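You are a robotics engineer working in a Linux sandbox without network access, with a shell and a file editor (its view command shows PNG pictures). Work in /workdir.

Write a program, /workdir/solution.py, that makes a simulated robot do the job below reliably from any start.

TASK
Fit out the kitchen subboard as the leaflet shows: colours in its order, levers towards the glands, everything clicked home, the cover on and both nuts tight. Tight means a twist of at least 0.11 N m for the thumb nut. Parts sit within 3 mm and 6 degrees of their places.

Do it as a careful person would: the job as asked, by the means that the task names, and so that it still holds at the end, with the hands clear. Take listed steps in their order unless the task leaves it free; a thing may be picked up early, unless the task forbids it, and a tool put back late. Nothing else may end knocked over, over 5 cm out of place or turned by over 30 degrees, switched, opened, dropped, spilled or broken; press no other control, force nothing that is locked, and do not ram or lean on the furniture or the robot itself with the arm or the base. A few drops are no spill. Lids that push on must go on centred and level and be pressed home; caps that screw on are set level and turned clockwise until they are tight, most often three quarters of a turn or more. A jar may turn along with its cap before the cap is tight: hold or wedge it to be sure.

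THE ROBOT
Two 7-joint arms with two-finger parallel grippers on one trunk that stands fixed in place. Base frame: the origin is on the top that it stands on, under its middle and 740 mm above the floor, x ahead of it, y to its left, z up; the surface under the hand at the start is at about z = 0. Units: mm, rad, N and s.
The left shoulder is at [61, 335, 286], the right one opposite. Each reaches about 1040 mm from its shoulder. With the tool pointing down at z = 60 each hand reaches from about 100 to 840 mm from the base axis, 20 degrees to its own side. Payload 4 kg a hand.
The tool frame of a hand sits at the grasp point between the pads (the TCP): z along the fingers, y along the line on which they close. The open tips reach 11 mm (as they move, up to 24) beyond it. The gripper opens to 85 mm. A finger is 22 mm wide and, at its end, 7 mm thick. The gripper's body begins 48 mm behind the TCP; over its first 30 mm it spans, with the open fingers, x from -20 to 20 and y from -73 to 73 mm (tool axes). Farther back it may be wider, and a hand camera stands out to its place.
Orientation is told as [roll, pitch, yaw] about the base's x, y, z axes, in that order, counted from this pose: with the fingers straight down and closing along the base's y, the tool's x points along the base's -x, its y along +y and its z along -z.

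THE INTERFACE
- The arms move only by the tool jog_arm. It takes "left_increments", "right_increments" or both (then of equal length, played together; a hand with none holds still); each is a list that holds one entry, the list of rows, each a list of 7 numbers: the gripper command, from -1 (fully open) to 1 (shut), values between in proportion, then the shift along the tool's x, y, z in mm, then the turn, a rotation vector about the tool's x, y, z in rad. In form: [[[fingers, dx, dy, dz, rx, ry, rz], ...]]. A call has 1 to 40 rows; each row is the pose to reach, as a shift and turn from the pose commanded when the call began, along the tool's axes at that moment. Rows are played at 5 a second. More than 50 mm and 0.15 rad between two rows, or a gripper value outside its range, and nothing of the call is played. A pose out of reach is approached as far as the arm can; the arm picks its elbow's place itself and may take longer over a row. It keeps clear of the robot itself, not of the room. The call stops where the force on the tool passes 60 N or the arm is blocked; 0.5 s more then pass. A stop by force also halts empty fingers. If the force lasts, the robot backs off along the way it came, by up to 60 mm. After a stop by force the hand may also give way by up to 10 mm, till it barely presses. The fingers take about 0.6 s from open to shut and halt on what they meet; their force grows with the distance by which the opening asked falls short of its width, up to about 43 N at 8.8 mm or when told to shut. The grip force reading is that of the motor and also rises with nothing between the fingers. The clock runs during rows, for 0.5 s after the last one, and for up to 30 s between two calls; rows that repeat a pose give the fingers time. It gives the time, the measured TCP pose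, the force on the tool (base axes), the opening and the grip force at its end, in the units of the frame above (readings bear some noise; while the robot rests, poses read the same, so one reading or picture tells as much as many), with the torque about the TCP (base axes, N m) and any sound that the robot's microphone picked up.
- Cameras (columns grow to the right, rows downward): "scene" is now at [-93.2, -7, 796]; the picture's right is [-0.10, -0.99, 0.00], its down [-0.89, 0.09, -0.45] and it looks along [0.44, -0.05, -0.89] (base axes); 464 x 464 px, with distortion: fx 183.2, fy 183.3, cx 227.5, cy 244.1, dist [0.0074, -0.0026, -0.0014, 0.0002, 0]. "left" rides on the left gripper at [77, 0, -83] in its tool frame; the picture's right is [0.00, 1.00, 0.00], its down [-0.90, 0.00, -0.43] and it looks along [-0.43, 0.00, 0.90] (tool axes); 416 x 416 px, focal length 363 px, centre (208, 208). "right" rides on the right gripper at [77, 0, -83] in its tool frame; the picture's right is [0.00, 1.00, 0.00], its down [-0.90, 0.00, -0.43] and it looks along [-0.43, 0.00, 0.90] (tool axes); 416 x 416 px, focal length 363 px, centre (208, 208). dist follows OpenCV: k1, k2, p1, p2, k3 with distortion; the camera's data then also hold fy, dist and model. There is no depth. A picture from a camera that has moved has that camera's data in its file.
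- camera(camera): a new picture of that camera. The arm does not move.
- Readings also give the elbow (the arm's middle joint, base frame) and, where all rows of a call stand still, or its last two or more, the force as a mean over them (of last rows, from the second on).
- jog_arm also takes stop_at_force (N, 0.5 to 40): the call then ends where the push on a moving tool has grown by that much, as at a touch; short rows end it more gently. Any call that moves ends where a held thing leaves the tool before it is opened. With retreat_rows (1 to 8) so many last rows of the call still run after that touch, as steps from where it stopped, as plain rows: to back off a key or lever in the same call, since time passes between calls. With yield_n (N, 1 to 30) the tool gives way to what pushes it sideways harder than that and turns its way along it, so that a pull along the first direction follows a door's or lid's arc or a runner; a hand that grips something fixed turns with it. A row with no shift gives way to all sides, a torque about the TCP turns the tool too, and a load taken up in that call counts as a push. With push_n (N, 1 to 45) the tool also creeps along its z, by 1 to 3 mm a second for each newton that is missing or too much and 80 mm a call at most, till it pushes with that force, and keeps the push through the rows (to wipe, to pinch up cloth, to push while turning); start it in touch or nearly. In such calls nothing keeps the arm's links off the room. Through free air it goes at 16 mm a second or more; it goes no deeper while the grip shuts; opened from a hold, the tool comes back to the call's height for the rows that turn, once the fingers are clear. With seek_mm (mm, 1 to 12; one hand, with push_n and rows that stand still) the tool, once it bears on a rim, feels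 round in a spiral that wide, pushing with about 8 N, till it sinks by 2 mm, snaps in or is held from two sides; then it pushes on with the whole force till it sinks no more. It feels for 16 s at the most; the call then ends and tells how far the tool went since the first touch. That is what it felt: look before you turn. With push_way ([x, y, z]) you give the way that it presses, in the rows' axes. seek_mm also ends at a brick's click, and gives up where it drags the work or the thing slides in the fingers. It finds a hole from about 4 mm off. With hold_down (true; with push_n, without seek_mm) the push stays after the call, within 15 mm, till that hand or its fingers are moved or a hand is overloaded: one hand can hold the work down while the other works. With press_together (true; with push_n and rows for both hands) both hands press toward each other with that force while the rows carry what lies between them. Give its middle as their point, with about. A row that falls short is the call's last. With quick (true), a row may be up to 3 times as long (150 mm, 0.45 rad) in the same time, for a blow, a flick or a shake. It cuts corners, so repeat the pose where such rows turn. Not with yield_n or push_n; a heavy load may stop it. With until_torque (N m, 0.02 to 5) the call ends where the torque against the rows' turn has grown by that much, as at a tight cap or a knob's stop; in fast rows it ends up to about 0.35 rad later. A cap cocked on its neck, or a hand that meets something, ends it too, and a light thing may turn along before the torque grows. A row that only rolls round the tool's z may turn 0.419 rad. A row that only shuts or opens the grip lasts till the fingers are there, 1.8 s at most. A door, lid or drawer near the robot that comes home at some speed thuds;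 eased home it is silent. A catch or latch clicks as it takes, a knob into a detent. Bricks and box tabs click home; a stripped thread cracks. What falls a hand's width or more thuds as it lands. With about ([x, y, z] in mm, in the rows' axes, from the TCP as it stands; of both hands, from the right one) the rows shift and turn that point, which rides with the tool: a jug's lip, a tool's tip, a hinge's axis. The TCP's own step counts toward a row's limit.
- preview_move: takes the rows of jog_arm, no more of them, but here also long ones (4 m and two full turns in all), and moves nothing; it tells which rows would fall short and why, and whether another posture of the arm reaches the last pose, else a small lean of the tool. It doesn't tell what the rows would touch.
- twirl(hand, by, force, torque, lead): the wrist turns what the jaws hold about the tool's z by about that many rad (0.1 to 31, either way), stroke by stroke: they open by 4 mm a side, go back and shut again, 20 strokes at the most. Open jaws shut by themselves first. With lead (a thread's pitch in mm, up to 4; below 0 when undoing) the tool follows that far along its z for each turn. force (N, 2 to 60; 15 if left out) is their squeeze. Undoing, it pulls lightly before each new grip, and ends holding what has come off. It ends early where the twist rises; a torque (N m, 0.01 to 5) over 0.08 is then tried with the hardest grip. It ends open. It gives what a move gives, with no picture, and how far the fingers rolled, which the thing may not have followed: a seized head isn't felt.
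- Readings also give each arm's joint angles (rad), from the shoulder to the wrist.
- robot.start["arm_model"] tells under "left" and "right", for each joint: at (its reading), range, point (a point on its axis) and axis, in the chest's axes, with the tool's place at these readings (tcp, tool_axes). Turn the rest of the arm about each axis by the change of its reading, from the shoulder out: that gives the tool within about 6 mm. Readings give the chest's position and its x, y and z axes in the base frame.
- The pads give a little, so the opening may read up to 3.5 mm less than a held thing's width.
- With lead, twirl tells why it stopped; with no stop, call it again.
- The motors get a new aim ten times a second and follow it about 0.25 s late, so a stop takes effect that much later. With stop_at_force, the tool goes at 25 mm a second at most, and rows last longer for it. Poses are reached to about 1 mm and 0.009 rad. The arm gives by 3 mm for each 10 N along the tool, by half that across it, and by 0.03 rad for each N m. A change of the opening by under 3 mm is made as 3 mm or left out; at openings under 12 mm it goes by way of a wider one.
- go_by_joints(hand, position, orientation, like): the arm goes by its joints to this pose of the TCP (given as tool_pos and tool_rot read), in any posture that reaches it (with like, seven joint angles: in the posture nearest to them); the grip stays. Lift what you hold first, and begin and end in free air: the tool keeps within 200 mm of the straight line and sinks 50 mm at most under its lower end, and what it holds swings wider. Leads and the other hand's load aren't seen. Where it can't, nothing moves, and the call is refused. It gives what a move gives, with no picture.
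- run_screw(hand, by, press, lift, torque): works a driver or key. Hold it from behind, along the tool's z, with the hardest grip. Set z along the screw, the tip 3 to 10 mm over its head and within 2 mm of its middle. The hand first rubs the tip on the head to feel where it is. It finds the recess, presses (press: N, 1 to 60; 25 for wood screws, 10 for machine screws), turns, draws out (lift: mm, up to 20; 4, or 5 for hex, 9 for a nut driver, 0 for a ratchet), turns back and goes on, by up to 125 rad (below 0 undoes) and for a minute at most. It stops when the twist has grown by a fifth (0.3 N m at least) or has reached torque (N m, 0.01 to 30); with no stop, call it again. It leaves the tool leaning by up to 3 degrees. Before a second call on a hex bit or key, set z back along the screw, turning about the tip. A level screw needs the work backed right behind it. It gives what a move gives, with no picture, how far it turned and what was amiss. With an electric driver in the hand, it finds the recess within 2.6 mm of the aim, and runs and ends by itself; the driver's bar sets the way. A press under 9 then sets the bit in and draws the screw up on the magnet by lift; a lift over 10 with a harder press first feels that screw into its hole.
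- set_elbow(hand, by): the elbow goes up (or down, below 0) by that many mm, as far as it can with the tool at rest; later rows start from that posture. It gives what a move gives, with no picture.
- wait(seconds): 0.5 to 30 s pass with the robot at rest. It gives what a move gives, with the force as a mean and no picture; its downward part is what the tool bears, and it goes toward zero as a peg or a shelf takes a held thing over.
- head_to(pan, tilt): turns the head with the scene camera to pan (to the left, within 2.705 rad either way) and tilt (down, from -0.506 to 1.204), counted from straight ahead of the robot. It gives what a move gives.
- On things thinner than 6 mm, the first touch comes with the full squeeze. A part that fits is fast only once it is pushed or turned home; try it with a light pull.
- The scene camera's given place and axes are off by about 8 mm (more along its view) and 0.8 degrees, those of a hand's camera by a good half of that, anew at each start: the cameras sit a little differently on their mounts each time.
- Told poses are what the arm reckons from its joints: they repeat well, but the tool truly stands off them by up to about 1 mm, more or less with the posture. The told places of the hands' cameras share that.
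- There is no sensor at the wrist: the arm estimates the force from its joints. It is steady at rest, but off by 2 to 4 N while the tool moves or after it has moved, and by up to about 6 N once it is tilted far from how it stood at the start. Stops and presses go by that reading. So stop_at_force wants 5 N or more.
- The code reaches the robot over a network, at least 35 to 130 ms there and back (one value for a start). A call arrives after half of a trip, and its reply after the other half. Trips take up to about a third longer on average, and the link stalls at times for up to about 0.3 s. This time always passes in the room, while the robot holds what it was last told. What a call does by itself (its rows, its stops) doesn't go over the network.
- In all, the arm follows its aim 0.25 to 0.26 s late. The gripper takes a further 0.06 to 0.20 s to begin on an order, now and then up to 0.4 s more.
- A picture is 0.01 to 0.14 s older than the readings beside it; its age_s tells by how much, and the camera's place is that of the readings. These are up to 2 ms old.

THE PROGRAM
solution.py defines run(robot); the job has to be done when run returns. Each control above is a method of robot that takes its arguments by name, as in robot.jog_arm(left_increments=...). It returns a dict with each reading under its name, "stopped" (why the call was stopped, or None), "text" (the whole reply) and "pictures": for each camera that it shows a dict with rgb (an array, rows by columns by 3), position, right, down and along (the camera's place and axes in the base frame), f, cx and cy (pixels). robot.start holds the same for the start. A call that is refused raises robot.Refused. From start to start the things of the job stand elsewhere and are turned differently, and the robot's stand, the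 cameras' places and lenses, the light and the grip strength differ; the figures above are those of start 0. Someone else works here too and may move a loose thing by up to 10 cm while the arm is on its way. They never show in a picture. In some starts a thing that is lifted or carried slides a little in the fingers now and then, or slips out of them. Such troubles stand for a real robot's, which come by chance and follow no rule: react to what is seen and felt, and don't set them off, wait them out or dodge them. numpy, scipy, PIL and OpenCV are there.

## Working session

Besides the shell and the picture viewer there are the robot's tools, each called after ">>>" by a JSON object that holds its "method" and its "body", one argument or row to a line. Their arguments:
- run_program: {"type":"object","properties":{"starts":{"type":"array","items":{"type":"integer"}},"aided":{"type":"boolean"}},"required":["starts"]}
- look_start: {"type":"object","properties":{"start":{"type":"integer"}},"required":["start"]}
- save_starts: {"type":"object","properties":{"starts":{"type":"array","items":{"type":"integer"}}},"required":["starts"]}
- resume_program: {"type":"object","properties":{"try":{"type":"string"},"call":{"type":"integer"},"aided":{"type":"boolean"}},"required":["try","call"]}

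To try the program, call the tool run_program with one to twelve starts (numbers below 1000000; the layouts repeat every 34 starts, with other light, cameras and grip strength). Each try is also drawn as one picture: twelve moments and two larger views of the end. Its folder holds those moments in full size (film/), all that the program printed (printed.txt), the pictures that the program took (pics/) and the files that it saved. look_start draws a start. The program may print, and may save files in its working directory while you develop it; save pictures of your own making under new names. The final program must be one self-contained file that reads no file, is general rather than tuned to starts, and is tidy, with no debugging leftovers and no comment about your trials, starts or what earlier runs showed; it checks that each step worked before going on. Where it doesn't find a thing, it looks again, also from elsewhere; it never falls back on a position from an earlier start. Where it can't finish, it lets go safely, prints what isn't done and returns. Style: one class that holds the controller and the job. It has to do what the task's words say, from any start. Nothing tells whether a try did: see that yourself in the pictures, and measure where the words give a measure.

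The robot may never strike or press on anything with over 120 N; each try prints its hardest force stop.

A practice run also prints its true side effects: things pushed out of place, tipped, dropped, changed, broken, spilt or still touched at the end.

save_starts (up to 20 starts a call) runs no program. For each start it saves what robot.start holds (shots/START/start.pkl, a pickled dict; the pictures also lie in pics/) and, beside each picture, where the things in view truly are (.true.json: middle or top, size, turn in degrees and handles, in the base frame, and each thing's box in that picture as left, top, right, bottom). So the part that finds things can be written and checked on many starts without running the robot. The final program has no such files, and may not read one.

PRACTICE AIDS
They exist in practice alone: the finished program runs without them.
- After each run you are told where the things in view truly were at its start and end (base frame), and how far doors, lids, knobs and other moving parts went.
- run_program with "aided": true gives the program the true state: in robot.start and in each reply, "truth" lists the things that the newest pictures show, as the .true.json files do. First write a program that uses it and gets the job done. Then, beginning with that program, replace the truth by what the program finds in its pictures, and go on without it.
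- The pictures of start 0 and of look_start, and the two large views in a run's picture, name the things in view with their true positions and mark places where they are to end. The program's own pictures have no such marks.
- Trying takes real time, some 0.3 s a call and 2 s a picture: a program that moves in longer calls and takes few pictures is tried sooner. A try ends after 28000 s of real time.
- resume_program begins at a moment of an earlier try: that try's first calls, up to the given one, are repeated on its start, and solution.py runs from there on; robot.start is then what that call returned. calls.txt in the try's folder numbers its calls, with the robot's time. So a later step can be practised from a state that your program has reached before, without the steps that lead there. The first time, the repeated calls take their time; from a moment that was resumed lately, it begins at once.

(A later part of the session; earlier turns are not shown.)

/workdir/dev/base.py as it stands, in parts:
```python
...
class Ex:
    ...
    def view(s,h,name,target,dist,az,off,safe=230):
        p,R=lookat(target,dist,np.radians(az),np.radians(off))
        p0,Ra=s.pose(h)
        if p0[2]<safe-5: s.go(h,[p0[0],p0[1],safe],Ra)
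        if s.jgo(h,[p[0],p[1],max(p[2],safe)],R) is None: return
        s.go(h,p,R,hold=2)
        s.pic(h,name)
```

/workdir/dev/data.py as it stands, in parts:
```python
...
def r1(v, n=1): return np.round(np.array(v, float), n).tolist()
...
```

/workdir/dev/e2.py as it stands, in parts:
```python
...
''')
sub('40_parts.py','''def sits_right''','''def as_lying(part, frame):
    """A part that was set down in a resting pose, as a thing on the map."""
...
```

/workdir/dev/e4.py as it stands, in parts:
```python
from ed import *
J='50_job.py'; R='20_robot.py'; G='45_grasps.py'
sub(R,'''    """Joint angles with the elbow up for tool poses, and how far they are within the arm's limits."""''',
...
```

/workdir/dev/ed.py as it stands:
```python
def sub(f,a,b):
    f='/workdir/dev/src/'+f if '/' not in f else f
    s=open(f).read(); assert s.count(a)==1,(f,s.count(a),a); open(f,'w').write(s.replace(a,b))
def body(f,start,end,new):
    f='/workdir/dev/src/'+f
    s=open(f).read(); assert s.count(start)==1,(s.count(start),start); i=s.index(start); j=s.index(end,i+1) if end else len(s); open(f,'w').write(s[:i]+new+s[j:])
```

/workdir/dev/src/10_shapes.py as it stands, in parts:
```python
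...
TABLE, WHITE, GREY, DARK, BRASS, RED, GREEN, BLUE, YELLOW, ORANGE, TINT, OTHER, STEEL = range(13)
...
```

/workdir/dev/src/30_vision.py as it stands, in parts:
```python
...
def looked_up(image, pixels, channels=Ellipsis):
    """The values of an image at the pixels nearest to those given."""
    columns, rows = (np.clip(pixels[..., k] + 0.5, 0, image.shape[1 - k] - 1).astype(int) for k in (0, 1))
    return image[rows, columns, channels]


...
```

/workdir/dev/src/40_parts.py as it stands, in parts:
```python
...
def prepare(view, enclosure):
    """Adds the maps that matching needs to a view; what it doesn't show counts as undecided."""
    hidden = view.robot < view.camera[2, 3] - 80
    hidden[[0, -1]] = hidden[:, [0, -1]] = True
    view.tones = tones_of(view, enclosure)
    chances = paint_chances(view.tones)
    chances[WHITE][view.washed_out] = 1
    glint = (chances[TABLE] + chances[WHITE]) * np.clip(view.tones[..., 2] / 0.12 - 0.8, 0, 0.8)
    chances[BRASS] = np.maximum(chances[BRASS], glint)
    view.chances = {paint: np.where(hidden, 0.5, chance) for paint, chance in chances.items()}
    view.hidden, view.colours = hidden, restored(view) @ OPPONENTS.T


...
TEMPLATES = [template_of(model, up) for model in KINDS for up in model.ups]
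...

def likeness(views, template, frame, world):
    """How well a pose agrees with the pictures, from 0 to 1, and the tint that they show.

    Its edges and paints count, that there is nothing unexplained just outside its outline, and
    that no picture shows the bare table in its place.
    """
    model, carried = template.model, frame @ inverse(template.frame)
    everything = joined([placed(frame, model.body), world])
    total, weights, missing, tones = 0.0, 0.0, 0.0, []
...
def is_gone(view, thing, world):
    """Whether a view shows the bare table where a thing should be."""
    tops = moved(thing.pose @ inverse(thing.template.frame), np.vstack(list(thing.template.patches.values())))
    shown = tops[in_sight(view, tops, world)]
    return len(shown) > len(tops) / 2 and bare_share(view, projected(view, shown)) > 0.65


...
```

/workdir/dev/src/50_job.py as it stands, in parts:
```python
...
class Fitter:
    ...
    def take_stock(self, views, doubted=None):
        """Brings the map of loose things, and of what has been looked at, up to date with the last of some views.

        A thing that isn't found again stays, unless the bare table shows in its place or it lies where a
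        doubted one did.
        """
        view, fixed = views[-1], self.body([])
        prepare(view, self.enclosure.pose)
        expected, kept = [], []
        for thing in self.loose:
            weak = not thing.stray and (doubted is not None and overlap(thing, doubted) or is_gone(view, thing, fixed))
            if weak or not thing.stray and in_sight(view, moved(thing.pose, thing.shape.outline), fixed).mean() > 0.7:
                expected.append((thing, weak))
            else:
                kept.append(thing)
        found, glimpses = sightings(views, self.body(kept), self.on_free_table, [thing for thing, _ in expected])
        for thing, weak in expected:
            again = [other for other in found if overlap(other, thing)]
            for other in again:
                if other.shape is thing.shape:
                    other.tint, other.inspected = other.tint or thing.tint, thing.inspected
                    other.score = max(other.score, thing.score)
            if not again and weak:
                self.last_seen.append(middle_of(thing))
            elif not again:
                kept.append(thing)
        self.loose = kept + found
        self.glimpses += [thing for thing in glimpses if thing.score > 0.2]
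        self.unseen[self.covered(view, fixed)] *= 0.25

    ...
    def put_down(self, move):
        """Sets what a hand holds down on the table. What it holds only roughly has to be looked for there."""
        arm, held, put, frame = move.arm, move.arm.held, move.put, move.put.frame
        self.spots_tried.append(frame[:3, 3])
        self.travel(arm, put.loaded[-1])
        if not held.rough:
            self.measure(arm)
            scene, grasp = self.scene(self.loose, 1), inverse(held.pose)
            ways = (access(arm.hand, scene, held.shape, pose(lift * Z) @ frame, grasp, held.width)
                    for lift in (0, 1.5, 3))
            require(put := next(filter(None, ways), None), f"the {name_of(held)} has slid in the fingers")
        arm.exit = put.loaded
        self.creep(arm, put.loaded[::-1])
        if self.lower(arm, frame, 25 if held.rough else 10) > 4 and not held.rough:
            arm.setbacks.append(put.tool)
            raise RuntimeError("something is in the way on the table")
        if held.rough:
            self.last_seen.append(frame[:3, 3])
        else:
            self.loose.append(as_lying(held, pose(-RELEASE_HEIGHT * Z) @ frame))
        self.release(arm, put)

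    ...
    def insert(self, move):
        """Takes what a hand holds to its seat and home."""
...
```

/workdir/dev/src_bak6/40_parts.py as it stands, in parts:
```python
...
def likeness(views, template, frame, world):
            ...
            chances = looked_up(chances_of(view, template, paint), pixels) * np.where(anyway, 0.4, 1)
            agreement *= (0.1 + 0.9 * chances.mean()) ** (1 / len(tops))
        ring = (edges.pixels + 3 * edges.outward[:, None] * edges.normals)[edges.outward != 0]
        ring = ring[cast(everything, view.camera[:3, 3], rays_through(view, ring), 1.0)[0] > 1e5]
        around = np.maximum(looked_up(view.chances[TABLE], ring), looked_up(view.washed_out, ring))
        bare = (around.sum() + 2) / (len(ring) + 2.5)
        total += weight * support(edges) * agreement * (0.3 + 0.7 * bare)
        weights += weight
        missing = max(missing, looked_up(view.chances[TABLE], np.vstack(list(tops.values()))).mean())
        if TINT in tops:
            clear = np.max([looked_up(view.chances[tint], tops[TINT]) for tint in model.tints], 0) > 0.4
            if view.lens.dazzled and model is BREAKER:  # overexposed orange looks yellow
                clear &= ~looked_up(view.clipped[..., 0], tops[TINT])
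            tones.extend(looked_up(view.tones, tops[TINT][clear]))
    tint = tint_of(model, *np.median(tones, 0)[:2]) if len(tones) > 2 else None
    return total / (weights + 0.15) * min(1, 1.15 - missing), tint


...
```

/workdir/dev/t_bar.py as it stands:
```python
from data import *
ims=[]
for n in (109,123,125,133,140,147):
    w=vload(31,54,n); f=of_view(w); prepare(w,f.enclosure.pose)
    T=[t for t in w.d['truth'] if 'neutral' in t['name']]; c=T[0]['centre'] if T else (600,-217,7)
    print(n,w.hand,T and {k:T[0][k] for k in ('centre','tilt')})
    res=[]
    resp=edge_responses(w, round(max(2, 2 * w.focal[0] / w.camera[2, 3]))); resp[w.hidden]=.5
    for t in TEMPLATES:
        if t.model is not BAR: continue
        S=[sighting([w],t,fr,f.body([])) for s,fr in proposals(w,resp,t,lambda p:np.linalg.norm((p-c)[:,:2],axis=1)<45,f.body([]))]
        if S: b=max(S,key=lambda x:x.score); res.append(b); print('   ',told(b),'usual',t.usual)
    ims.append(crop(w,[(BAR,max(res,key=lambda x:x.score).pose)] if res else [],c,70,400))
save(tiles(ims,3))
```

View /tmp/a.png

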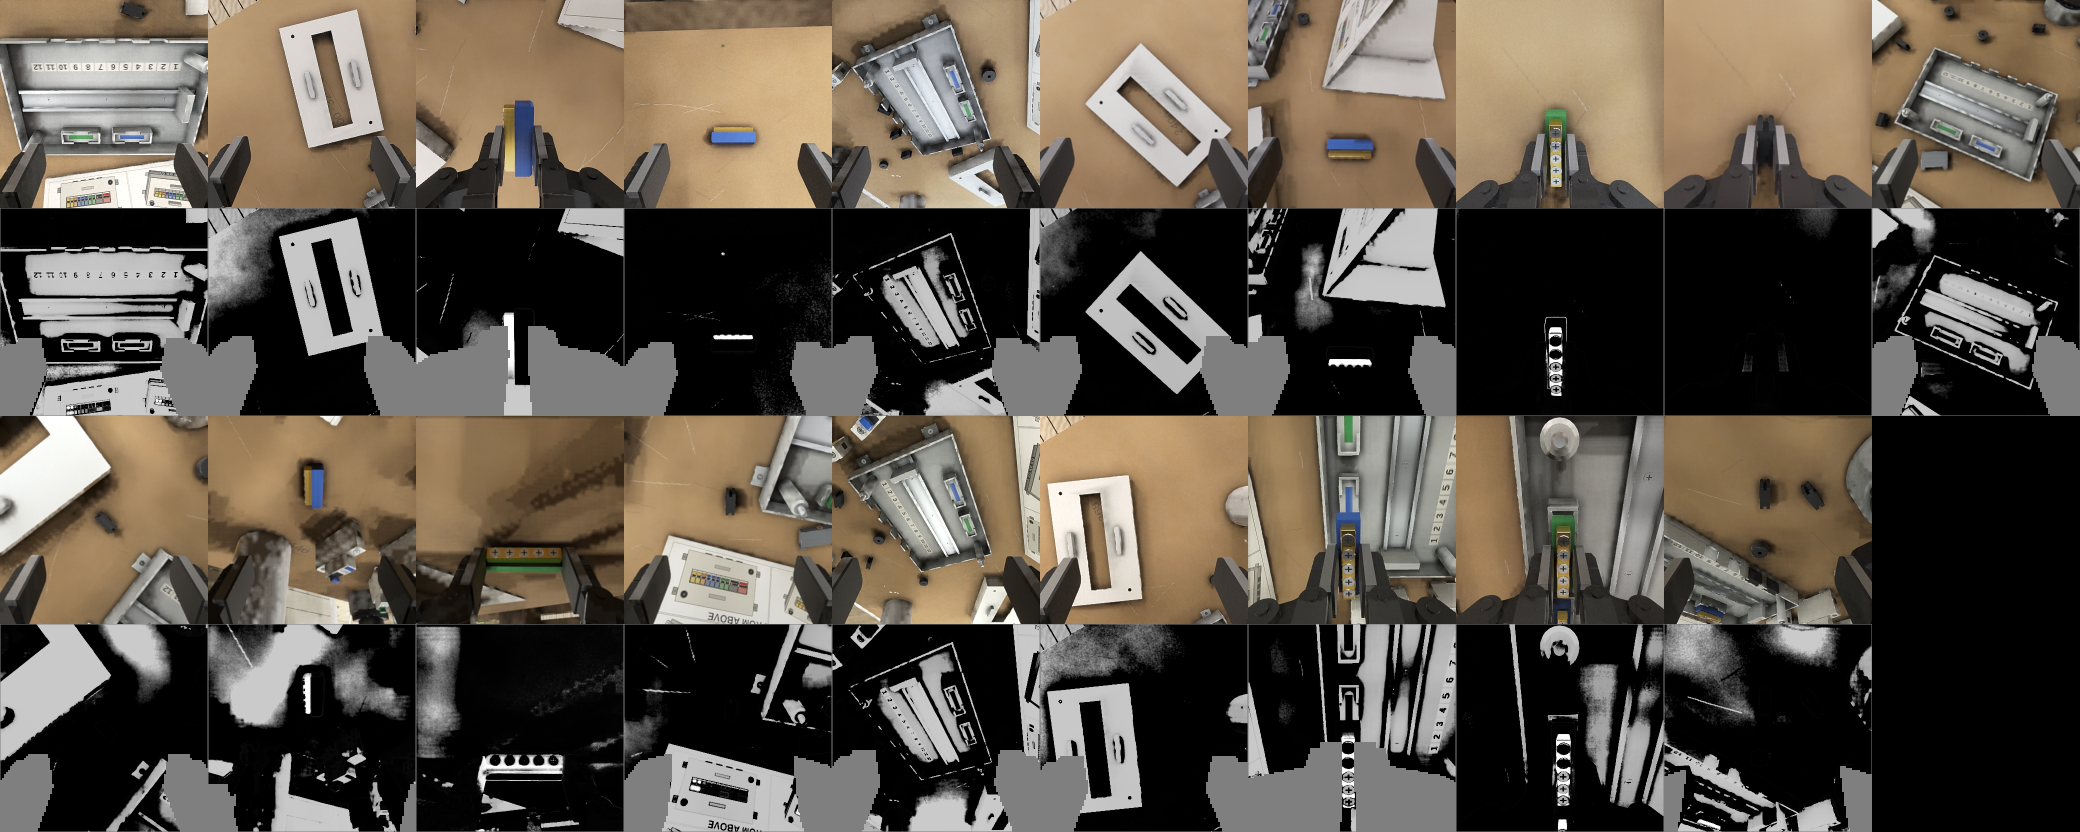

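```bash
cd /workdir/dev; export OMP_NUM_THREADS=1; cp src_bak6/40_parts.py src/40_parts.py; python3 - <<'E'
from ed import *
sub('40_parts.py','''    chances[WHITE][view.washed_out] = 1
''','''    chances[WHITE][view.washed_out] = 1
    glint = chances[TABLE] * np.clip(view.tones[..., 2] / 0.12 - 0.8, 0, 0.8)
    chances[BRASS] = np.minimum(chances[BRASS] + glint, 1)
''')
sub('40_parts.py','''        missing = max(missing, looked_up(view.chances[TABLE], np.vstack(list(tops.values()))).mean())
''','''        missing = max(missing, looked_up(view.chances[TABLE], matt(tops)).mean())
''')
sub('40_parts.py','''def likeness(views''','''def matt(patches):
    """The points of some patches, if possible without those of brass, which may glint like the bare table."""
    return np.vstack([points for paint, points in patches.items() if paint != BRASS or len(patches) == 1])


def likeness(views''')
sub('40_parts.py','''np.vstack(list(thing.template.patches.values())))
    shown''','''matt(thing.template.patches))
    shown''')
sub('50_job.py','''                if other.shape is thing.shape:
                    other.tint, other.inspected = other.tint or thing.tint, thing.inspected
                    other.score = max(other.score, thing.score)
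''','''                if other.shape is thing.shape:
                    other.tint = other.tint or thing.tint
                if other.template is thing.template:
                    other.score, other.inspected = max(other.score, thing.score), thing.inspected
''')
sub('50_job.py','''            arm.setbacks.append(put.tool)
            raise RuntimeError("something is in the way on the table")
''','''            arm.setbacks.append(put.tool)
            held.rough = True
            raise RuntimeError("something is in the way on the table")
''')
E
python3 t_bar.py; python3 - <<'E'
import sys; sys.path.insert(0,'/workdir/dev')
from data import *
for t in TEMPLATES:
    print(t.model.name, r1(t.frame[2,:3],0), 'key',t.paint, {int(p):len(v) for p,v in t.patches.items()}, t.usual)
E
cat t_all.py | head -40; cat t_false.py | head -30
```

```text
109 right []
123 right []
    blue bar@[606.7, -218.0, 10.5] yaw87 up[0.0, -0.0, 1.0] s0.20 usual 1.0
    blue bar@[601.0, -217.4, 7.0] yaw87 up[0.0, 1.0, 0.0] s0.59 usual 1.0
    blue bar@[596.1, -217.0, 10.6] yaw-93 up[0.0, -0.0, -1.0] s0.34 usual 0.8
125 right []
    blue bar@[600.7, -217.4, 7.0] yaw87 up[-0.0, 1.0, 0.0] s0.67 usual 1.0
    blue bar@[596.9, -214.1, 10.5] yaw-93 up[-0.0, -0.0, -1.0] s0.37 usual 0.8
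133 left []
    blue bar@[603.8, -217.6, 10.5] yaw88 up[-0.0, 0.0, 1.0] s0.11 usual 1.0
    blue bar@[600.7, -217.0, 7.0] yaw88 up[-0.0, 1.0, 0.0] s0.70 usual 1.0
    blue bar@[594.6, -216.5, 10.5] yaw-92 up[-0.0, -0.0, -1.0] s0.32 usual 0.8
140 right []
    blue bar@[600.8, -216.9, 7.0] yaw87 up[0.0, 1.0, 0.0] s0.66 usual 1.0
    blue bar@[597.0, -213.5, 10.5] yaw-93 up[-0.0, -0.0, -1.0] s0.37 usual 0.8
147 left []
    blue bar@[601.0, -217.2, 7.0] yaw85 up[0.0, 1.0, 0.0] s0.32 usual 1.0
    blue bar@[594.2, -216.6, 10.5] yaw-92 up[-0.0, -0.0, -1.0] s0.30 usual 0.8
cover [0.0, 0.0, 1.0] key 1 {1: 40} 1.0
module [0.0, 0.0, 1.0] key 10 {1: 40, 3: 40, 10: 40} 1.0
module [1.0, 0.0, 0.0] key 1 {1: 40, 10: 24} 1.0
module [-1.0, 0.0, 0.0] key 1 {1: 40, 10: 24} 1.0
module [-0.0, 1.0, 0.0] key 1 {1: 40, 10: 40} 0.8
module [-0.0, -1.0, 0.0] key 1 {1: 40, 10: 40} 0.8
breaker [0.0, 0.0, 1.0] key 10 {1: 40, 3: 40, 10: 40} 1.0
breaker [1.0, 0.0, 0.0] key 1 {1: 40, 10: 24} 1.0
breaker [-1.0, 0.0, 0.0] key 1 {1: 40, 10: 24} 1.0
breaker [-0.0, 1.0, 0.0] key 10 {1: 40, 10: 32} 0.8
breaker [-0.0, -1.0, 0.0] key 10 {1: 40, 10: 32} 0.8
bar [0.0, 0.0, 1.0] key 12 {10: 40, 12: 40} 1.0
bar [-0.0, 1.0, 0.0] key 10 {4: 40, 10: 40} 1.0
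bar [-0.0, 0.0, -1.0] key 10 {10: 40} 0.8
end bracket [0.0, 0.0, 1.0] key 2 {2: 40, 12: 4} 1.0
end bracket [1.0, 0.0, 0.0] key 2 {2: 40} 1.0
end bracket [-0.0, 1.0, 0.0] key 2 {2: 40} 0.8
end bracket [-0.0, 0.0, -1.0] key 2 {2: 40} 0.95
thumb nut [0.0, 0.0, 1.0] key 3 {3: 40} 1.0
thumb nut [1.0, 0.0, 0.0] key 3 {3: 40} 1.0
thumb nut [-0.0, 0.0, -1.0] key 3 {3: 40} 1.0
gland [0.0, 0.0, 1.0] key 3 {3: 40} 1.0
gland [-0.0, 1.0, 0.0] key 3 {3: 40} 1.0
gland [1.0, 0.0, 0.0] key 3 {3: 40} 0.8
gland [-0.0, 0.0, -1.0] key 3 {3: 40} 0.95
from data import *
from collections import Counter
for s in map(int,sys.argv[1:]):
    enc,leaf,W,T=scene(s); t0=time.time()
    ws=[w for w in W if in_sight(w,moved(leaf,LEAFLET.outline)).mean()>.15]
    leaf=fitted(ws,LEAFLET,best_nearby(ws,LEAFLET,leaf,np.arange(-24,25,2),np.radians(np.arange(-4,4.1,.5))),(6,4,2))
    for w in W: prepare(w,enc)
    fixed=joined([placed(enc,ENCLOSURE.body),placed(leaf,LEAFLET.body),TRUNK])
    def allowed(p):
        l=moved(inverse(enc),p); k=moved(inverse(leaf),p)
        return (abs(l[:,0])<700)&(l[:,1]>-400)&(l[:,1]<470)&((abs(l[:,0])>140)|(abs(l[:,1])>90))&((abs(k[:,0])>210)|(k[:,1]<0)|(k[:,1]>193))
    t1=time.time(); A=sightings(W,fixed,allowed,.2); t2=time.time()
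    print('start',s,len(A),round(t1-t0),round(t2-t1))
    out=[]
    for a in sorted(A,key=lambda a:(a.shape.name,-a.score)):
        c=moved(a.pose,a.shape.middle); tt=[t for t in T if math.dist(t['centre'],c)<12]
        ok='' if tt and NAMES.get(tt[0]['name'],(0,0))[0] is a.shape and NAMES[tt[0]['name']][1]==a.tint else ('?' if not tt else '!!'+tt[0]['name'])
        out.append(f"{a.shape.name[:5]}{a.tint or ''}{'' if a.pose[2,2]>.9 else 'xyz'[abs(a.pose[2,:3]).argmax()]}:{a.score:.2f}{ok}"+(f"[{math.dist(tt[0]['centre'],c):.1f}]" if tt and math.dist(tt[0]['centre'],c)>1.5 else '')+(str(c.round()) if a.score<.4 else ''))
    print('  ',' '.join(out)); print('   missed',[(t['name'],t['centre']) for t in T if t['name'] in NAMES and not any(math.dist(t['centre'],moved(a.pose,a.shape.middle))<12 for a in A)],flush=True)
    pickle.dump((enc,leaf,[(a.shape.name,a.tint,a.pose,a.score) for a in A]),open('/workdir/dev/layout%d.pk'%s,'wb'))
from data import *
exec(open('/tmp/var1.py').read())
cases=pickle.load(open('held_cases.pk','rb')); ims=[]
for run,s,n in [(18,7,611),(19,10,732),(19,14,683)]:
    c,=[c for c in cases if (c['run'],c['s'])==(run,s) and n in c['ns']]
    ws=[vload(run,s,n) for n in c['ns']]; h0=ws[1].d['held']
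    for k,w in enumerate(ws):
        f=of_view(w); world=joined([grown(placed(w.tool,hand_model(round(h0.width)).fingers),.7),f.body(f.loose)]); w.robot=NO_ROBOT
        if k==0: looks=photographed(w,h0.shape,w.tool@h0.pose,world)
        fr=w.tool@h0.pose if k==0 else found_in_fingers(w,looks,w.tool@h0.pose,world)
        ims.append(drawn(w,[(looks,fr)],1))
save(tiles(ims,3))
```

```bash
cd /workdir; cp -r dev/src dev/src_bak7; cat dev/src/*.py | awk 'length>120'; python3 dev/unused.py; cat dev/src/*.py > solution.py; python3 -c "import ast;ast.parse(open('solution.py').read())"; wc -l solution.py; grep -n "open(\|pickle\|truth\|print(" solution.py; for d in runs/02[0-8]_* runs/01*; do rm -rf $d/pics; done; df -h . | tail -1
```

```text
unused global run
unused method __init__
2381 lines
2381 solution.py
2362:        print(f"Trying again: {trouble}.")
2374:            print(f"Stopped: {trouble}. Not done: {', '.join(map(name_of, self.steps))}.")
/dev/vda        252G   62G   20G  76% /
```

>>> {"method": "run_program", "body": {
  "starts": [28,29,30,31,32,33,225,230]
}}

```text
start 28: the program ran to its end; ended at 1933 s after 687 calls; force stops 0; side effects: none; picture: runs/032_start28/film.png
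truly, at the start (base frame, mm): cable gland middle [195.0, -194.0, 10.0], turned 173.0 degrees; cable gland middle [192.0, 81.0, 10.0], turned -26.0 degrees; cable gland middle [39.0, -206.0, 10.0], turned 6.0 degrees; cable gland middle [95.0, -253.0, 10.0], turned 149.0 degrees; board cover middle [328.0, -479.0, 23.0], turned 172.0 degrees; red main switch middle [455.0, 351.0, 18.0], turned 90.0 degrees; black safety module middle [215.0, 431.0, 18.0], turned -130.0 degrees; green breaker middle [410.0, 214.0, 38.0], turned -96.0 degrees; green breaker middle [133.0, 145.0, 38.0], turned -100.0 degrees; blue breaker middle [436.0, 105.0, 38.0], turned -93.0 degrees; blue breaker middle [246.0, 271.0, 38.0], turned -90.0 degrees; blue breaker middle [395.0, 150.0, 38.0], turned -99.0 degrees; orange breaker middle [258.0, 152.0, 38.0], turned -68.0 degrees; yellow breaker middle [353.0, 298.0, 38.0], turned -110.0 degrees; yellow breaker middle [277.0, 218.0, 38.0], turned -78.0 degrees; end bracket middle [519.0, 215.0, 5.0], turned 124.0 degrees
truly, at the end (base frame, mm): cable gland middle [239.0, -121.0, 20.0], turned 90.0 degrees; cable gland middle [239.0, -163.0, 20.0], turned -90.0 degrees; board cover middle [328.0, -99.0, 53.0], turned -90.0 degrees; red main switch middle [327.0, -10.0, 45.0], turned -90.0 degrees; black safety module middle [327.0, -46.0, 45.0], turned -90.0 degrees; green breaker middle [327.0, -91.0, 45.0], turned -90.0 degrees; green breaker middle [327.0, -73.0, 45.0], turned -90.0 degrees; blue breaker middle [327.0, -127.0, 45.0], turned -90.0 degrees; blue breaker middle [327.0, -145.0, 45.0], turned -90.0 degrees; blue breaker middle [327.0, -109.0, 45.0], turned -90.0 degrees; orange breaker middle [327.0, -163.0, 45.0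], turned -90.0 degrees; yellow breaker middle [327.0, -199.0, 45.0], turned -90.0 degrees; yellow breaker middle [327.0, -181.0, 45.0], turned -90.0 degrees; thumb nut middle [263.0, 16.0, 70.0], turned -54.0 degrees; thumb nut middle [391.0, -216.0, 70.0], turned -108.0 degrees
Trying again: the blue bar wasn't where it had been.
Trying again: the gland couldn't be taken as planned.
Trying again: the fingers missed the black module.
Trying again: the thumb nut couldn't be taken as planned.

start 29: the program ran to its end; ended at 1946 s after 706 calls; force stops 0; side effects: none; picture: runs/032_start29/film.png
truly, at the start (base frame, mm): cable gland middle [194.0, -265.0, 10.0], turned 165.0 degrees; cable gland middle [169.0, 114.0, 10.0], turned -123.0 degrees; cable gland middle [237.0, -411.0, 10.0], turned 66.0 degrees; board cover middle [337.0, -609.0, 23.0], turned -72.0 degrees; red main switch middle [366.0, 338.0, 18.0], turned 47.0 degrees; black safety module middle [515.0, 179.0, 18.0], turned -5.0 degrees; green breaker middle [378.0, 108.0, 38.0], turned -74.0 degrees; green breaker middle [162.0, -78.0, 38.0], turned -91.0 degrees; blue breaker middle [425.0, -23.0, 38.0], turned -106.0 degrees; blue breaker middle [269.0, 206.0, 38.0], turned -84.0 degrees; blue breaker middle [352.0, 49.0, 38.0], turned -92.0 degrees; orange breaker middle [223.0, -3.0, 38.0], turned -105.0 degrees; yellow breaker middle [374.0, 208.0, 38.0], turned -77.0 degrees; yellow breaker middle [263.0, 122.0, 38.0], turned -97.0 degrees; end bracket middle [446.0, -112.0, 5.0], turned -28.0 degrees; blue neutral bar middle [188.0, 330.0, 7.0], turned 118.0 degrees
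truly, at the end (base frame, mm): cable gland middle [239.0, -263.0, 20.0], turned -90.0 degrees; cable gland middle [239.0, -137.0, 20.0], turned 90.0 degrees; cable gland middle [239.0, -179.0, 20.0], turned -90.0 degrees; cable gland middle [239.0, -221.0, 20.0], turned -90.0 degrees; board cover middle [327.0, -199.0, 53.0], turned -90.0 degrees; red main switch middle [327.0, -110.0, 45.0], turned -90.0 degrees; black safety module middle [327.0, -146.0, 45.0], turned -90.0 degrees; green breaker middle [327.0, -191.0, 45.0], turned -90.0 degrees; green breaker middle [327.0, -173.0, 45.0], turned -90.0 degrees; blue breaker middle [327.0, -209.0, 45.0], turned -90.0 degrees; blue breaker middle [327.0, -245.0, 45.0], turned -90.0 degrees; blue breaker middle [327.0, -227.0, 45.0], turned -90.0 degrees; orange breaker middle [327.0, -263.0, 45.0], turned -90.0 degrees; yellow breaker middle [327.0, -281.0, 45.0], turned -90.0 degrees; yellow breaker middle [327.0, -299.0, 45.0], turned -90.0 degrees; thumb nut middle [263.0, -84.0, 70.0], turned -14.0 degrees

start 30: the program ran to its end; ended at 2013 s after 755 calls; force stops 0; side effects: none; picture: runs/032_start30/film.png
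truly, at the start (base frame, mm): cable gland middle [140.0, -155.0, 10.0], turned -67.0 degrees; cable gland middle [177.0, -349.0, 10.0], turned 7.0 degrees; cable gland middle [162.0, -61.0, 10.0], turned -86.0 degrees; cable gland middle [225.0, -101.0, 10.0], turned -63.0 degrees; board cover middle [209.0, -576.0, 23.0], turned 137.0 degrees; red main switch middle [114.0, 51.0, 18.0], turned -89.0 degrees; black safety module middle [324.0, 276.0, 18.0], turned -41.0 degrees; green breaker middle [370.0, 99.0, 38.0], turned -90.0 degrees; green breaker middle [245.0, 46.0, 38.0], turned -81.0 degrees; blue breaker middle [361.0, -17.0, 38.0], turned -71.0 degrees; blue breaker middle [197.0, 149.0, 38.0], turned -112.0 degrees; blue breaker middle [375.0, 37.0, 38.0], turned -83.0 degrees; orange breaker middle [260.0, -12.0, 38.0], turned -87.0 degrees; yellow breaker middle [318.0, 163.0, 38.0], turned -77.0 degrees; yellow breaker middle [232.0, 100.0, 38.0], turned -90.0 degrees; end bracket middle [506.0, 78.0, 5.0], turned -29.0 degrees
truly, at the end (base frame, mm): cable gland middle [239.0, -137.0, 20.0], turned -90.0 degrees; cable gland middle [239.0, -221.0, 20.0], turned -90.0 degrees; cable gland middle [239.0, -179.0, 20.0], turned -90.0 degrees; cable gland middle [239.0, -263.0, 20.0], turned 90.0 degrees; board cover middle [326.0, -201.0, 53.0], turned -90.0 degrees; red main switch middle [327.0, -110.0, 45.0], turned -90.0 degrees; black safety module middle [327.0, -146.0, 45.0], turned -90.0 degrees; green breaker middle [327.0, -173.0, 45.0], turned -90.0 degrees; green breaker middle [327.0, -191.0, 45.0], turned -90.0 degrees; blue breaker middle [327.0, -209.0, 45.0], turned -90.0 degrees; blue breaker middle [327.0, -227.0, 45.0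], turned -90.0 degrees; blue breaker middle [327.0, -245.0, 45.0], turned -90.0 degrees; orange breaker middle [327.0, -263.0, 45.0], turned -90.0 degrees; yellow breaker middle [327.0, -281.0, 45.0], turned -90.0 degrees; yellow breaker middle [327.0, -299.0, 45.0], turned -90.0 degrees; thumb nut middle [263.0, -84.0, 70.0], turned -58.0 degrees
Trying again: the gland didn't go in.
Trying again: the black module couldn't be taken as planned.
Trying again: the blue breaker slipped out.
Trying again: the gland wasn't where it had been.

start 31: the program ran to its end; ended at 1847 s after 660 calls; force stops 0; side effects: none; picture: runs/032_start31/film.png
truly, at the start (base frame, mm): cable gland middle [442.0, 122.0, 10.0], turned -95.0 degrees; cable gland middle [195.0, -5.0, 10.0], turned 111.0 degrees; cable gland middle [171.0, 120.0, 10.0], turned 127.0 degrees; cable gland middle [299.0, -218.0, 10.0], turned 11.0 degrees; board cover middle [381.0, -456.0, 23.0], turned 105.0 degrees; red main switch middle [71.0, 156.0, 18.0], turned -120.0 degrees; black safety module middle [439.0, 468.0, 18.0], turned -8.0 degrees; green breaker middle [335.0, 305.0, 38.0], turned -83.0 degrees; green breaker middle [194.0, 240.0, 38.0], turned -95.0 degrees; blue breaker middle [352.0, 192.0, 38.0], turned -104.0 degrees; blue breaker middle [173.0, 365.0, 38.0], turned -126.0 degrees; blue breaker middle [332.0, 262.0, 38.0], turned -85.0 degrees; orange breaker middle [210.0, 196.0, 38.0], turned -91.0 degrees; yellow breaker middle [338.0, 378.0, 38.0], turned -115.0 degrees; yellow breaker middle [220.0, 294.0, 38.0], turned -92.0 degrees; end bracket middle [118.0, 11.0, 5.0], turned -87.0 degrees
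truly, at the end (base frame, mm): board cover middle [327.0, 0.0, 53.0], turned 90.0 degrees; red main switch middle [327.0, 90.0, 45.0], turned -90.0 degrees; black safety module middle [327.0, 54.0, 45.0], turned -90.0 degrees; green breaker middle [327.0, 27.0, 45.0], turned -90.0 degrees; green breaker middle [327.0, 9.0, 45.0], turned -90.0 degrees; blue breaker middle [327.0, -9.0, 45.0], turned -90.0 degrees; blue breaker middle [327.0, -45.0, 45.0], turned -90.0 degrees; blue breaker middle [327.0, -27.0, 45.0], turned -90.0 degrees; orange breaker middle [327.0, -63.0, 45.0], turned -90.0 degrees; yellow breaker middle [327.0, -81.0, 45.0], turned -90.0 degrees; yellow breaker middle [327.0, -99.0, 45.0], turned -90.0 degrees; thumb nut middle [391.0, -116.0, 70.0], turned -115.0 degrees; thumb nut middle [263.0, 116.0, 70.0], turned -27.0 degrees
Trying again: the yellow breaker couldn't be taken as planned.

start 32: the program ran to its end; ended at 1947 s after 706 calls; force stops 0; side effects: none; picture: runs/032_start32/film.png
truly, at the start (base frame, mm): cable gland middle [485.0, 393.0, 10.0], turned 90.0 degrees; cable gland middle [165.0, 27.0, 10.0], turned -180.0 degrees; cable gland middle [144.0, 311.0, 10.0], turned 25.0 degrees; cable gland middle [196.0, 146.0, 10.0], turned 166.0 degrees; board cover middle [310.0, -255.0, 23.0], turned 90.0 degrees; black safety module middle [92.0, 480.0, 18.0], turned 1.0 degrees; green breaker middle [369.0, 401.0, 38.0], turned -98.0 degrees; green breaker middle [219.0, 360.0, 38.0], turned -82.0 degrees; blue breaker middle [406.0, 281.0, 38.0], turned -75.0 degrees; blue breaker middle [219.0, 451.0, 38.0], turned -81.0 degrees; blue breaker middle [327.0, 344.0, 38.0], turned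 -95.0 degrees; orange breaker middle [111.0, 240.0, 38.0], turned -76.0 degrees; yellow breaker middle [360.0, 459.0, 38.0], turned -92.0 degrees; yellow breaker middle [216.0, 407.0, 38.0], turned -85.0 degrees; end bracket middle [295.0, 528.0, 5.0], turned 170.0 degrees; blue neutral bar middle [594.0, 369.0, 7.0], turned 143.0 degrees
truly, at the end (base frame, mm): cable gland middle [239.0, 79.0, 20.0], turned -90.0 degrees; cable gland middle [239.0, 121.0, 20.0], turned -90.0 degrees; cable gland middle [238.0, 37.0, 20.0], turned -90.0 degrees; cable gland middle [239.0, 163.0, 20.0], turned -90.0 degrees; board cover middle [327.0, 99.0, 53.0], turned -90.0 degrees; red main switch middle [327.0, 190.0, 45.0], turned -90.0 degrees; black safety module middle [327.0, 154.0, 45.0], turned -90.0 degrees; green breaker middle [327.0, 127.0, 45.0], turned -90.0 degrees; green breaker middle [327.0, 109.0, 45.0], turned -90.0 degrees; blue breaker middle [327.0, 73.0, 45.0], turned -90.0 degrees; blue breaker middle [327.0, 55.0, 45.0], turned -90.0 degrees; blue breaker middle [327.0, 91.0, 45.0], turned -90.0 degrees; orange breaker middle [327.0, 37.0, 45.0], turned -90.0 degrees; yellow breaker middle [327.0, 19.0, 45.0], turned -90.0 degrees; yellow breaker middle [327.0, 1.0, 45.0], turned -90.0 degrees; thumb nut middle [263.0, 216.0, 70.0], turned -179.0 degrees
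Trying again: the blue breaker couldn't be taken as planned.

start 33: the program ran to its end; ended at 2430 s after 882 calls; force stops 0; side effects: none; picture: runs/032_start33/film.png
truly, at the start (base frame, mm): cable gland middle [67.0, 200.0, 10.0], turned 171.0 degrees; cable gland middle [404.0, -86.0, 10.0], turned 117.0 degrees; cable gland middle [192.0, 178.0, 10.0], turned -14.0 degrees; cable gland middle [131.0, -13.0, 10.0], turned 50.0 degrees; board cover middle [307.0, -317.0, 23.0], turned -81.0 degrees; red main switch middle [345.0, 627.0, 18.0], turned 83.0 degrees; black safety module middle [590.0, 561.0, 18.0], turned -73.0 degrees; green breaker middle [420.0, 409.0, 38.0], turned -101.0 degrees; green breaker middle [205.0, 348.0, 38.0], turned -90.0 degrees; blue breaker middle [445.0, 268.0, 38.0], turned -109.0 degrees; blue breaker middle [172.0, 438.0, 38.0], turned -84.0 degrees; blue breaker middle [433.0, 352.0, 38.0], turned -100.0 degrees; orange breaker middle [251.0, 286.0, 38.0], turned -82.0 degrees; yellow breaker middle [335.0, 484.0, 38.0], turned -91.0 degrees; yellow breaker middle [308.0, 378.0, 38.0], turned -86.0 degrees; end bracket middle [612.0, 327.0, 5.0], turned 14.0 degrees
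truly, at the end (base frame, mm): board cover middle [326.0, 100.0, 53.0], turned 90.0 degrees; red main switch middle [327.0, 190.0, 45.0], turned -90.0 degrees; black safety module middle [327.0, 154.0, 45.0], turned -90.0 degrees; green breaker middle [327.0, 127.0, 45.0], turned -90.0 degrees; green breaker middle [327.0, 109.0, 45.0], turned -90.0 degrees; blue breaker middle [327.0, 91.0, 45.0], turned -90.0 degrees; blue breaker middle [327.0, 55.0, 45.0], turned -90.0 degrees; blue breaker middle [327.0, 73.0, 45.0], turned -90.0 degrees; orange breaker middle [327.0, 37.0, 45.0], turned -90.0 degrees; yellow breaker middle [327.0, 1.0, 45.0], turned -90.0 degrees; yellow breaker middle [327.0, 19.0, 45.0], turned -90.0 degrees; thumb nut middle [263.0, 216.0, 70.0], turned -72.0 degrees; thumb nut middle [391.0, -16.0, 70.0], turned -89.0 degrees
Trying again: the fingers missed the blue bar.
Trying again: the green bar slipped out.
Trying again: the yellow breaker slipped out.
Trying again: the yellow breaker slipped out.
Trying again: the yellow breaker slipped out.
Trying again: the thumb nut isn't in its place.

start 225: the program ran to its end; ended at 1941 s after 681 calls; force stops 0; side effects: none; picture: runs/032_start225/film.png
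truly, at the start (base frame, mm): cable gland middle [224.0, 125.0, 10.0], turned 125.0 degrees; cable gland middle [320.0, -82.0, 10.0], turned -179.0 degrees; board cover middle [391.0, -273.0, 23.0], turned -72.0 degrees; red main switch middle [510.0, 560.0, 18.0], turned 121.0 degrees; black safety module middle [86.0, 489.0, 18.0], turned -18.0 degrees; green breaker middle [345.0, 416.0, 38.0], turned -92.0 degrees; green breaker middle [246.0, 354.0, 38.0], turned -77.0 degrees; blue breaker middle [436.0, 294.0, 38.0], turned -122.0 degrees; blue breaker middle [215.0, 463.0, 38.0], turned -123.0 degrees; blue breaker middle [437.0, 366.0, 38.0], turned -109.0 degrees; orange breaker middle [175.0, 231.0, 38.0], turned -78.0 degrees; yellow breaker middle [356.0, 461.0, 38.0], turned -92.0 degrees; yellow breaker middle [227.0, 403.0, 38.0], turned -96.0 degrees; end bracket middle [72.0, 214.0, 5.0], turned -163.0 degrees; blue neutral bar middle [468.0, 450.0, 7.0], turned -16.0 degrees; thumb nut middle [99.0, -62.0, 8.0], turned 159.0 degrees
truly, at the end (base frame, mm): board cover middle [328.0, 99.0, 53.0], turned 90.0 degrees; red main switch middle [327.0, 190.0, 45.0], turned -90.0 degrees; black safety module middle [327.0, 154.0, 45.0], turned -90.0 degrees; green breaker middle [327.0, 109.0, 45.0], turned -90.0 degrees; green breaker middle [327.0, 127.0, 45.0], turned -90.0 degrees; blue breaker middle [327.0, 91.0, 45.0], turned -90.0 degrees; blue breaker middle [327.0, 55.0, 45.0], turned -90.0 degrees; blue breaker middle [327.0, 73.0, 45.0], turned -90.0 degrees; orange breaker middle [327.0, 37.0, 45.0], turned -90.0 degrees; yellow breaker middle [327.0, 19.0, 45.0], turned -90.0 degrees; yellow breaker middle [327.0, 1.0, 45.0],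 turned -90.0 degrees; thumb nut middle [391.0, -16.0, 70.0], turned -175.0 degrees; thumb nut middle [263.0, 216.0, 70.0], turned 30.0 degrees
Trying again: the fingers missed the red module.

start 230: the program ran to its end; ended at 2584 s after 1104 calls; force stops 0; side effects: none; picture: runs/032_start230/film.png
truly, at the start (base frame, mm): cable gland middle [251.0, -319.0, 10.0], turned 83.0 degrees; cable gland middle [86.0, -43.0, 10.0], turned 107.0 degrees; cable gland middle [422.0, -275.0, 10.0], turned -169.0 degrees; cable gland middle [343.0, 56.0, 10.0], turned 52.0 degrees; board cover middle [306.0, -477.0, 23.0], turned -17.0 degrees; red main switch middle [432.0, 361.0, 18.0], turned 132.0 degrees; black safety module middle [335.0, 416.0, 18.0], turned 94.0 degrees; green breaker middle [337.0, 215.0, 38.0], turned -103.0 degrees; green breaker middle [104.0, 85.0, 38.0], turned -50.0 degrees; blue breaker middle [362.0, 110.0, 38.0], turned -108.0 degrees; blue breaker middle [162.0, 253.0, 38.0], turned -94.0 degrees; blue breaker middle [447.0, 175.0, 38.0], turned -70.0 degrees; orange breaker middle [225.0, 110.0, 38.0], turned -87.0 degrees; yellow breaker middle [372.0, 269.0, 38.0], turned -91.0 degrees; yellow breaker middle [218.0, 158.0, 38.0], turned -84.0 degrees; end bracket middle [453.0, -140.0, 5.0], turned -156.0 degrees
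truly, at the end (base frame, mm): cable gland middle [239.0, -37.0, 20.0], turned 90.0 degrees; cable gland middle [239.0, -121.0, 20.0], turned 90.0 degrees; cable gland middle [239.0, -163.0, 20.0], turned -90.0 degrees; cable gland middle [239.0, -79.0, 20.0], turned -90.0 degrees; board cover middle [327.0, -101.0, 53.0], turned 90.0 degrees; red main switch middle [327.0, -10.0, 45.0], turned -91.0 degrees; black safety module middle [327.0, -46.0, 45.0], turned -90.0 degrees; green breaker middle [327.0, -73.0, 45.0], turned -91.0 degrees; green breaker middle [327.0, -91.0, 45.0], turned -90.0 degrees; blue breaker middle [327.0, -109.0, 45.0], turned -90.0 degrees; blue breaker middle [327.0, -145.0, 45.0], turned -90.0 degrees; blue breaker middle [327.0, -127.0, 45.0], turned -90.0 degrees; orange breaker middle [327.0, -163.0, 45.0], turned -90.0 degrees; yellow breaker middle [327.0, -199.0, 45.0], turned -90.0 degrees; yellow breaker middle [327.0, -181.0, 45.0], turned -90.0 degrees; end bracket middle [327.0, -213.0, 24.0], turned -90.0 degrees
Trying again: the blue bar didn't go in.
Trying again: the blue bar didn't go in.
Trying again: the blue bar didn't go in.
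Trying again: the gland didn't go in.
Trying again: the gland wasn't where it had been.
Trying again: the gland wasn't where it had been.
Trying again: the gland wasn't where it had been.
Trying again: the gland wasn't where it had been.
Trying again: the fingers missed the gland.
Trying again: the gland wasn't where it had been.
```

```bash
cd /workdir; cat dev/src/*.py | cmp - solution.py && echo same; ls runs/032_start28 runs/032_start28/film; cat dev/mont.py; cat dev/tidy.py; for s in 28 29 30 31 32 33 225 230; do echo $s $(ls runs/032_start$s/pics/*.png | wc -l) $(ls runs/032_start$s/pics/*.png | tail -1); done
```

```text
same
runs/032_start28:
calls.txt
film
film.png
pics
printed.txt
solution.py

runs/032_start28/film:
00_0s.png
01_37s.png
02_80s.png
03_182s.png
04_285s.png
05_427s.png
06_596s.png
07_823s.png
08_1081s.png
09_1334s.png
10_1620s.png
11_1933s.png
import sys,pickle,glob,os
from PIL import Image,ImageDraw
import numpy as np
def load(f):
    if f.endswith('.pkl'):
        p=pickle.load(open(f,'rb'))
        p=p['pictures'] if 'pictures' in p else p
        if 'rgb' not in p: p=list(p.values())[0]
        return Image.fromarray(p['rgb'])
    return Image.open(f).convert('RGB')
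# usage: mont.py cols size rot files...
cols=int(sys.argv[1]); S=int(sys.argv[2]); rot=int(sys.argv[3]); fs=sys.argv[4:]
rows=(len(fs)+cols-1)//cols
im=Image.new('RGB',(cols*S,rows*S))
for i,f in enumerate(fs):
    a=load(f).rotate(rot); a=a.resize((S,int(S*a.height/a.width)),Image.LANCZOS)
    ImageDraw.Draw(a).text((3,3),os.path.basename(f),fill=(255,255,0))
    im.paste(a,((i%cols)*S,(i//cols)*S))
im.save('/tmp/a.png')
"""views from a run of the tidy build (pics + json only)"""
exec(open('/workdir/dev/data.py').read())
import re
from PIL import Image
def tview(run,s,n,mounts=None):
    f=[x for x in glob.glob(f'/workdir/runs/{run:03d}_start{s}/pics/{n:03d}_*.png') if 'scene' not in x][0]
    h=re.search(r'_(left|right)\.png',f)[1]
    p=json.load(open(f[:-3]+'json')); p['rgb']=np.array(Image.open(f).convert('RGB'))
    w=view_of(p); w.hand=h; w.file=n; w.tool=w.camera@inverse(NOMINAL_MOUNT)
    if mounts: w.camera=w.tool@mounts[h]
    w.colours=np.float32(w.rgb)@OPPONENTS.T
    w.robot=depth_map(w,joined([TRUNK,placed(w.tool,hand_model(85).fingers)]),3)
    return w
def tlist(run,s,h=''):
    return sorted(int(os.path.basename(f).split('_')[0]) for f in glob.glob(f'/workdir/runs/{run:03d}_start{s}/pics/*{h}.png') if 'scene' not in f and '000_' not in f[-14:-6].rjust(8)[:4] and not os.path.basename(f).startswith('000_'))
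def tcal(run,s):
    c=f'/tmp/tcal{run}_{s}.pk'
    if os.path.exists(c): return pickle.load(open(c,'rb'))
    f=f'/workdir/runs/{run:03d}_start{s}/pics/003_scene.png'; p=json.load(open(f[:-3]+'json')); p['rgb']=np.array(Image.open(f).convert('RGB'))
    v=view_of(p); found=spot_enclosure(v)
    _,leaf,enc=max([(*spot_leaflet(v,way),way) for way in (found,found@turned(Z,math.pi))],key=lambda c:c[0])
    mounts={}; encs={}
    for h in SHOULDERS:
        V=[tview(run,s,n) for n in tlist(run,s,h)[:7]]
        first=calibrated(V,NOMINAL_MOUNT,enc); mounts[h],enc=calibrated(V,*first); encs[h]=enc
    r=(mounts,encs,leaf); pickle.dump(r,open(c,'wb')); return r
def tsetup(run,s):
    m,e,l=tcal(run,s); f=Fitter.__new__(Fitter); f.enclosure=Record(shape=ENCLOSURE,pose=e['left']); f.leaflet=Record(shape=LEAFLET,pose=l); f.seated=[]; f.loose=[]; f.last_seen=[]; f.glimpses=[]
    lens={}
    for h in m:
        t,g=table_looks([tview(run,s,n,m) for n in tlist(run,s,h)[:7]],e['left'],f.body([])); lens[h]=Record(table_tone=t,glare=g,dazzled=g>.6)
    def get(n):
        w=tview(run,s,n,m); w.lens=lens[w.hand]; prepare(w,e['left']); return w
    return f,get,lens
28 166 runs/032_start28/pics/742_left.png
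29 159 runs/032_start29/pics/761_right.png
30 165 runs/032_start30/pics/813_right.png
31 147 runs/032_start31/pics/715_left.png
32 152 runs/032_start32/pics/765_right.png
33 189 runs/032_start33/pics/944_right.png
225 147 runs/032_start225/pics/739_left.png
230 230 runs/032_start230/pics/999_left.png
```

View /workdir/runs/032_start230/film.png

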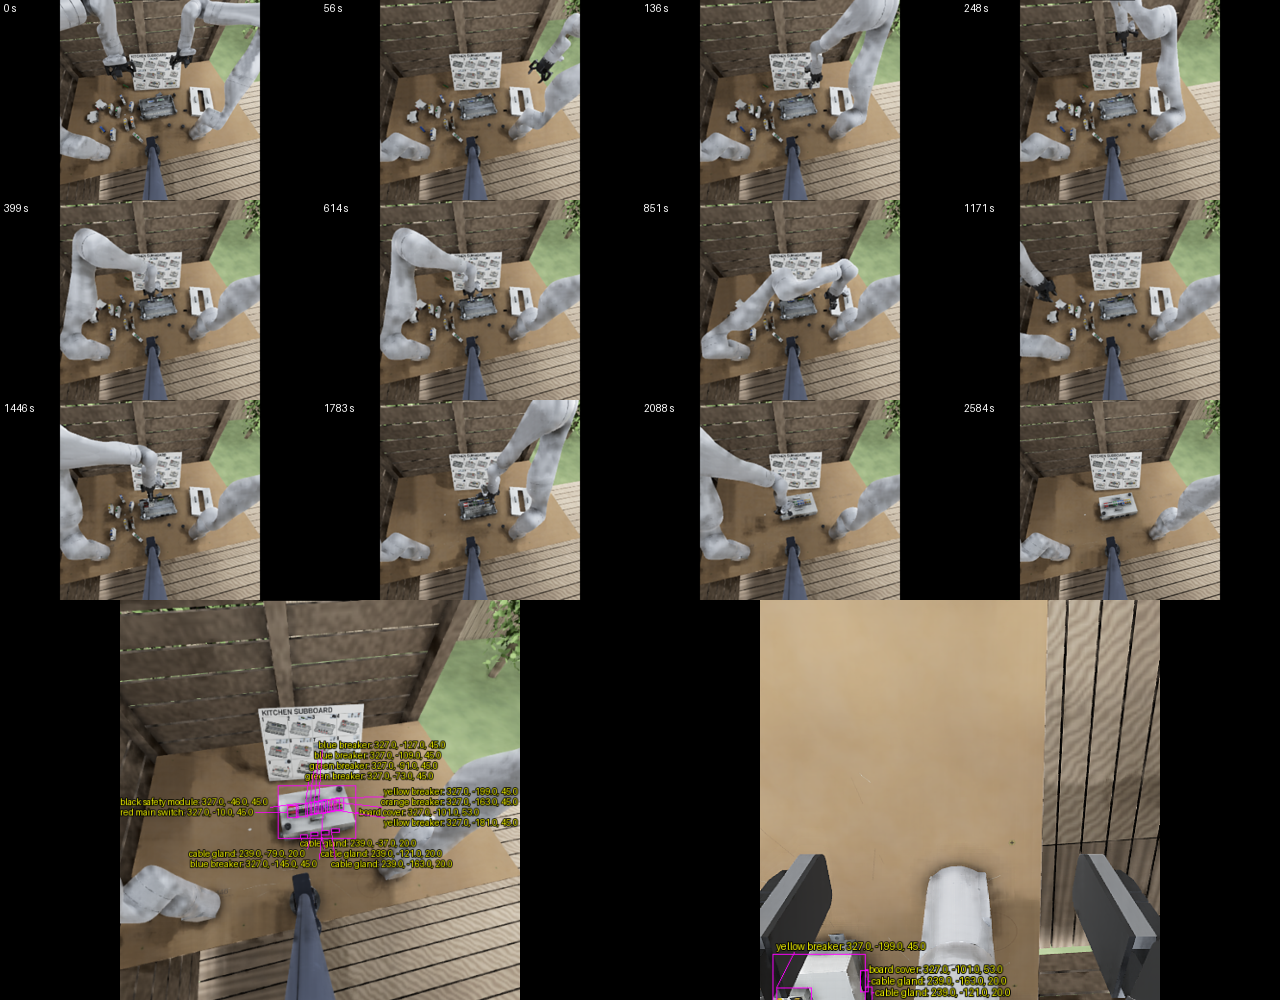

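```bash
cd /workdir/dev; export OMP_NUM_THREADS=1; head -5 ../runs/032_start28/calls.txt; tail -40 ../runs/032_start33/calls.txt | cut -c1-200; ls ../runs/032_start33/pics | grep png | sort -n | tail -30 | tr '\n' ' '
```

```text
1 2.5 s jog_arm
2 4.7 s jog_arm
3 4.8 s camera
4 10.5 s go_by_joints
5 15.3 s go_by_joints
843 2165.1 s go_by_joints
844 2166.5 s jog_arm
845 2172.2 s jog_arm
846 2173.6 s jog_arm
847 2173.7 s camera
848 2175.8 s jog_arm
849 2185.2 s go_by_joints
850 2185.3 s camera
851 2190.9 s jog_arm
852 2192.2 s jog_arm
853 2193.7 s jog_arm
854 2195.5 s jog_arm
855 2197.2 s jog_arm
856 2201.2 s go_by_joints
857 2201.3 s camera
858 2202.9 s jog_arm
859 2208.0 s jog_arm
860 2209.2 s jog_arm
861 2209.3 s camera
862 2211.4 s jog_arm
863 2215.8 s go_by_joints
864 2216.1 s camera
865 2218.8 s jog_arm
866 2219.0 s camera
867 2220.9 s jog_arm
868 2223.3 s jog_arm
869 2224.3 s jog_arm
870 2287.8 s twirl
871 2288.9 s jog_arm
872 2348.8 s twirl
873 2349.9 s jog_arm
874 2402.4 s twirl
875 2403.4 s jog_arm
876 2414.9 s twirl
877 2416.2 s jog_arm
878 2421.2 s jog_arm
879 2422.8 s jog_arm
880 2423.0 s camera
881 2426.8 s go_by_joints
882 2430.4 s go_by_joints
796_left.png 798_left.png 808_left.png 810_left.png 812_left.png 816_left.png 819_left.png 821_left.png 833_left.png 840_right.png 844_right.png 847_right.png 849_right.png 866_right.png 868_right.png 872_right.png 875_right.png 877_right.png 887_right.png 889_right.png 894_right.png 897_right.png 904_right.png 909_right.png 912_right.png 919_right.png 923_right.png 926_right.png 928_right.png 944_right.png 
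```

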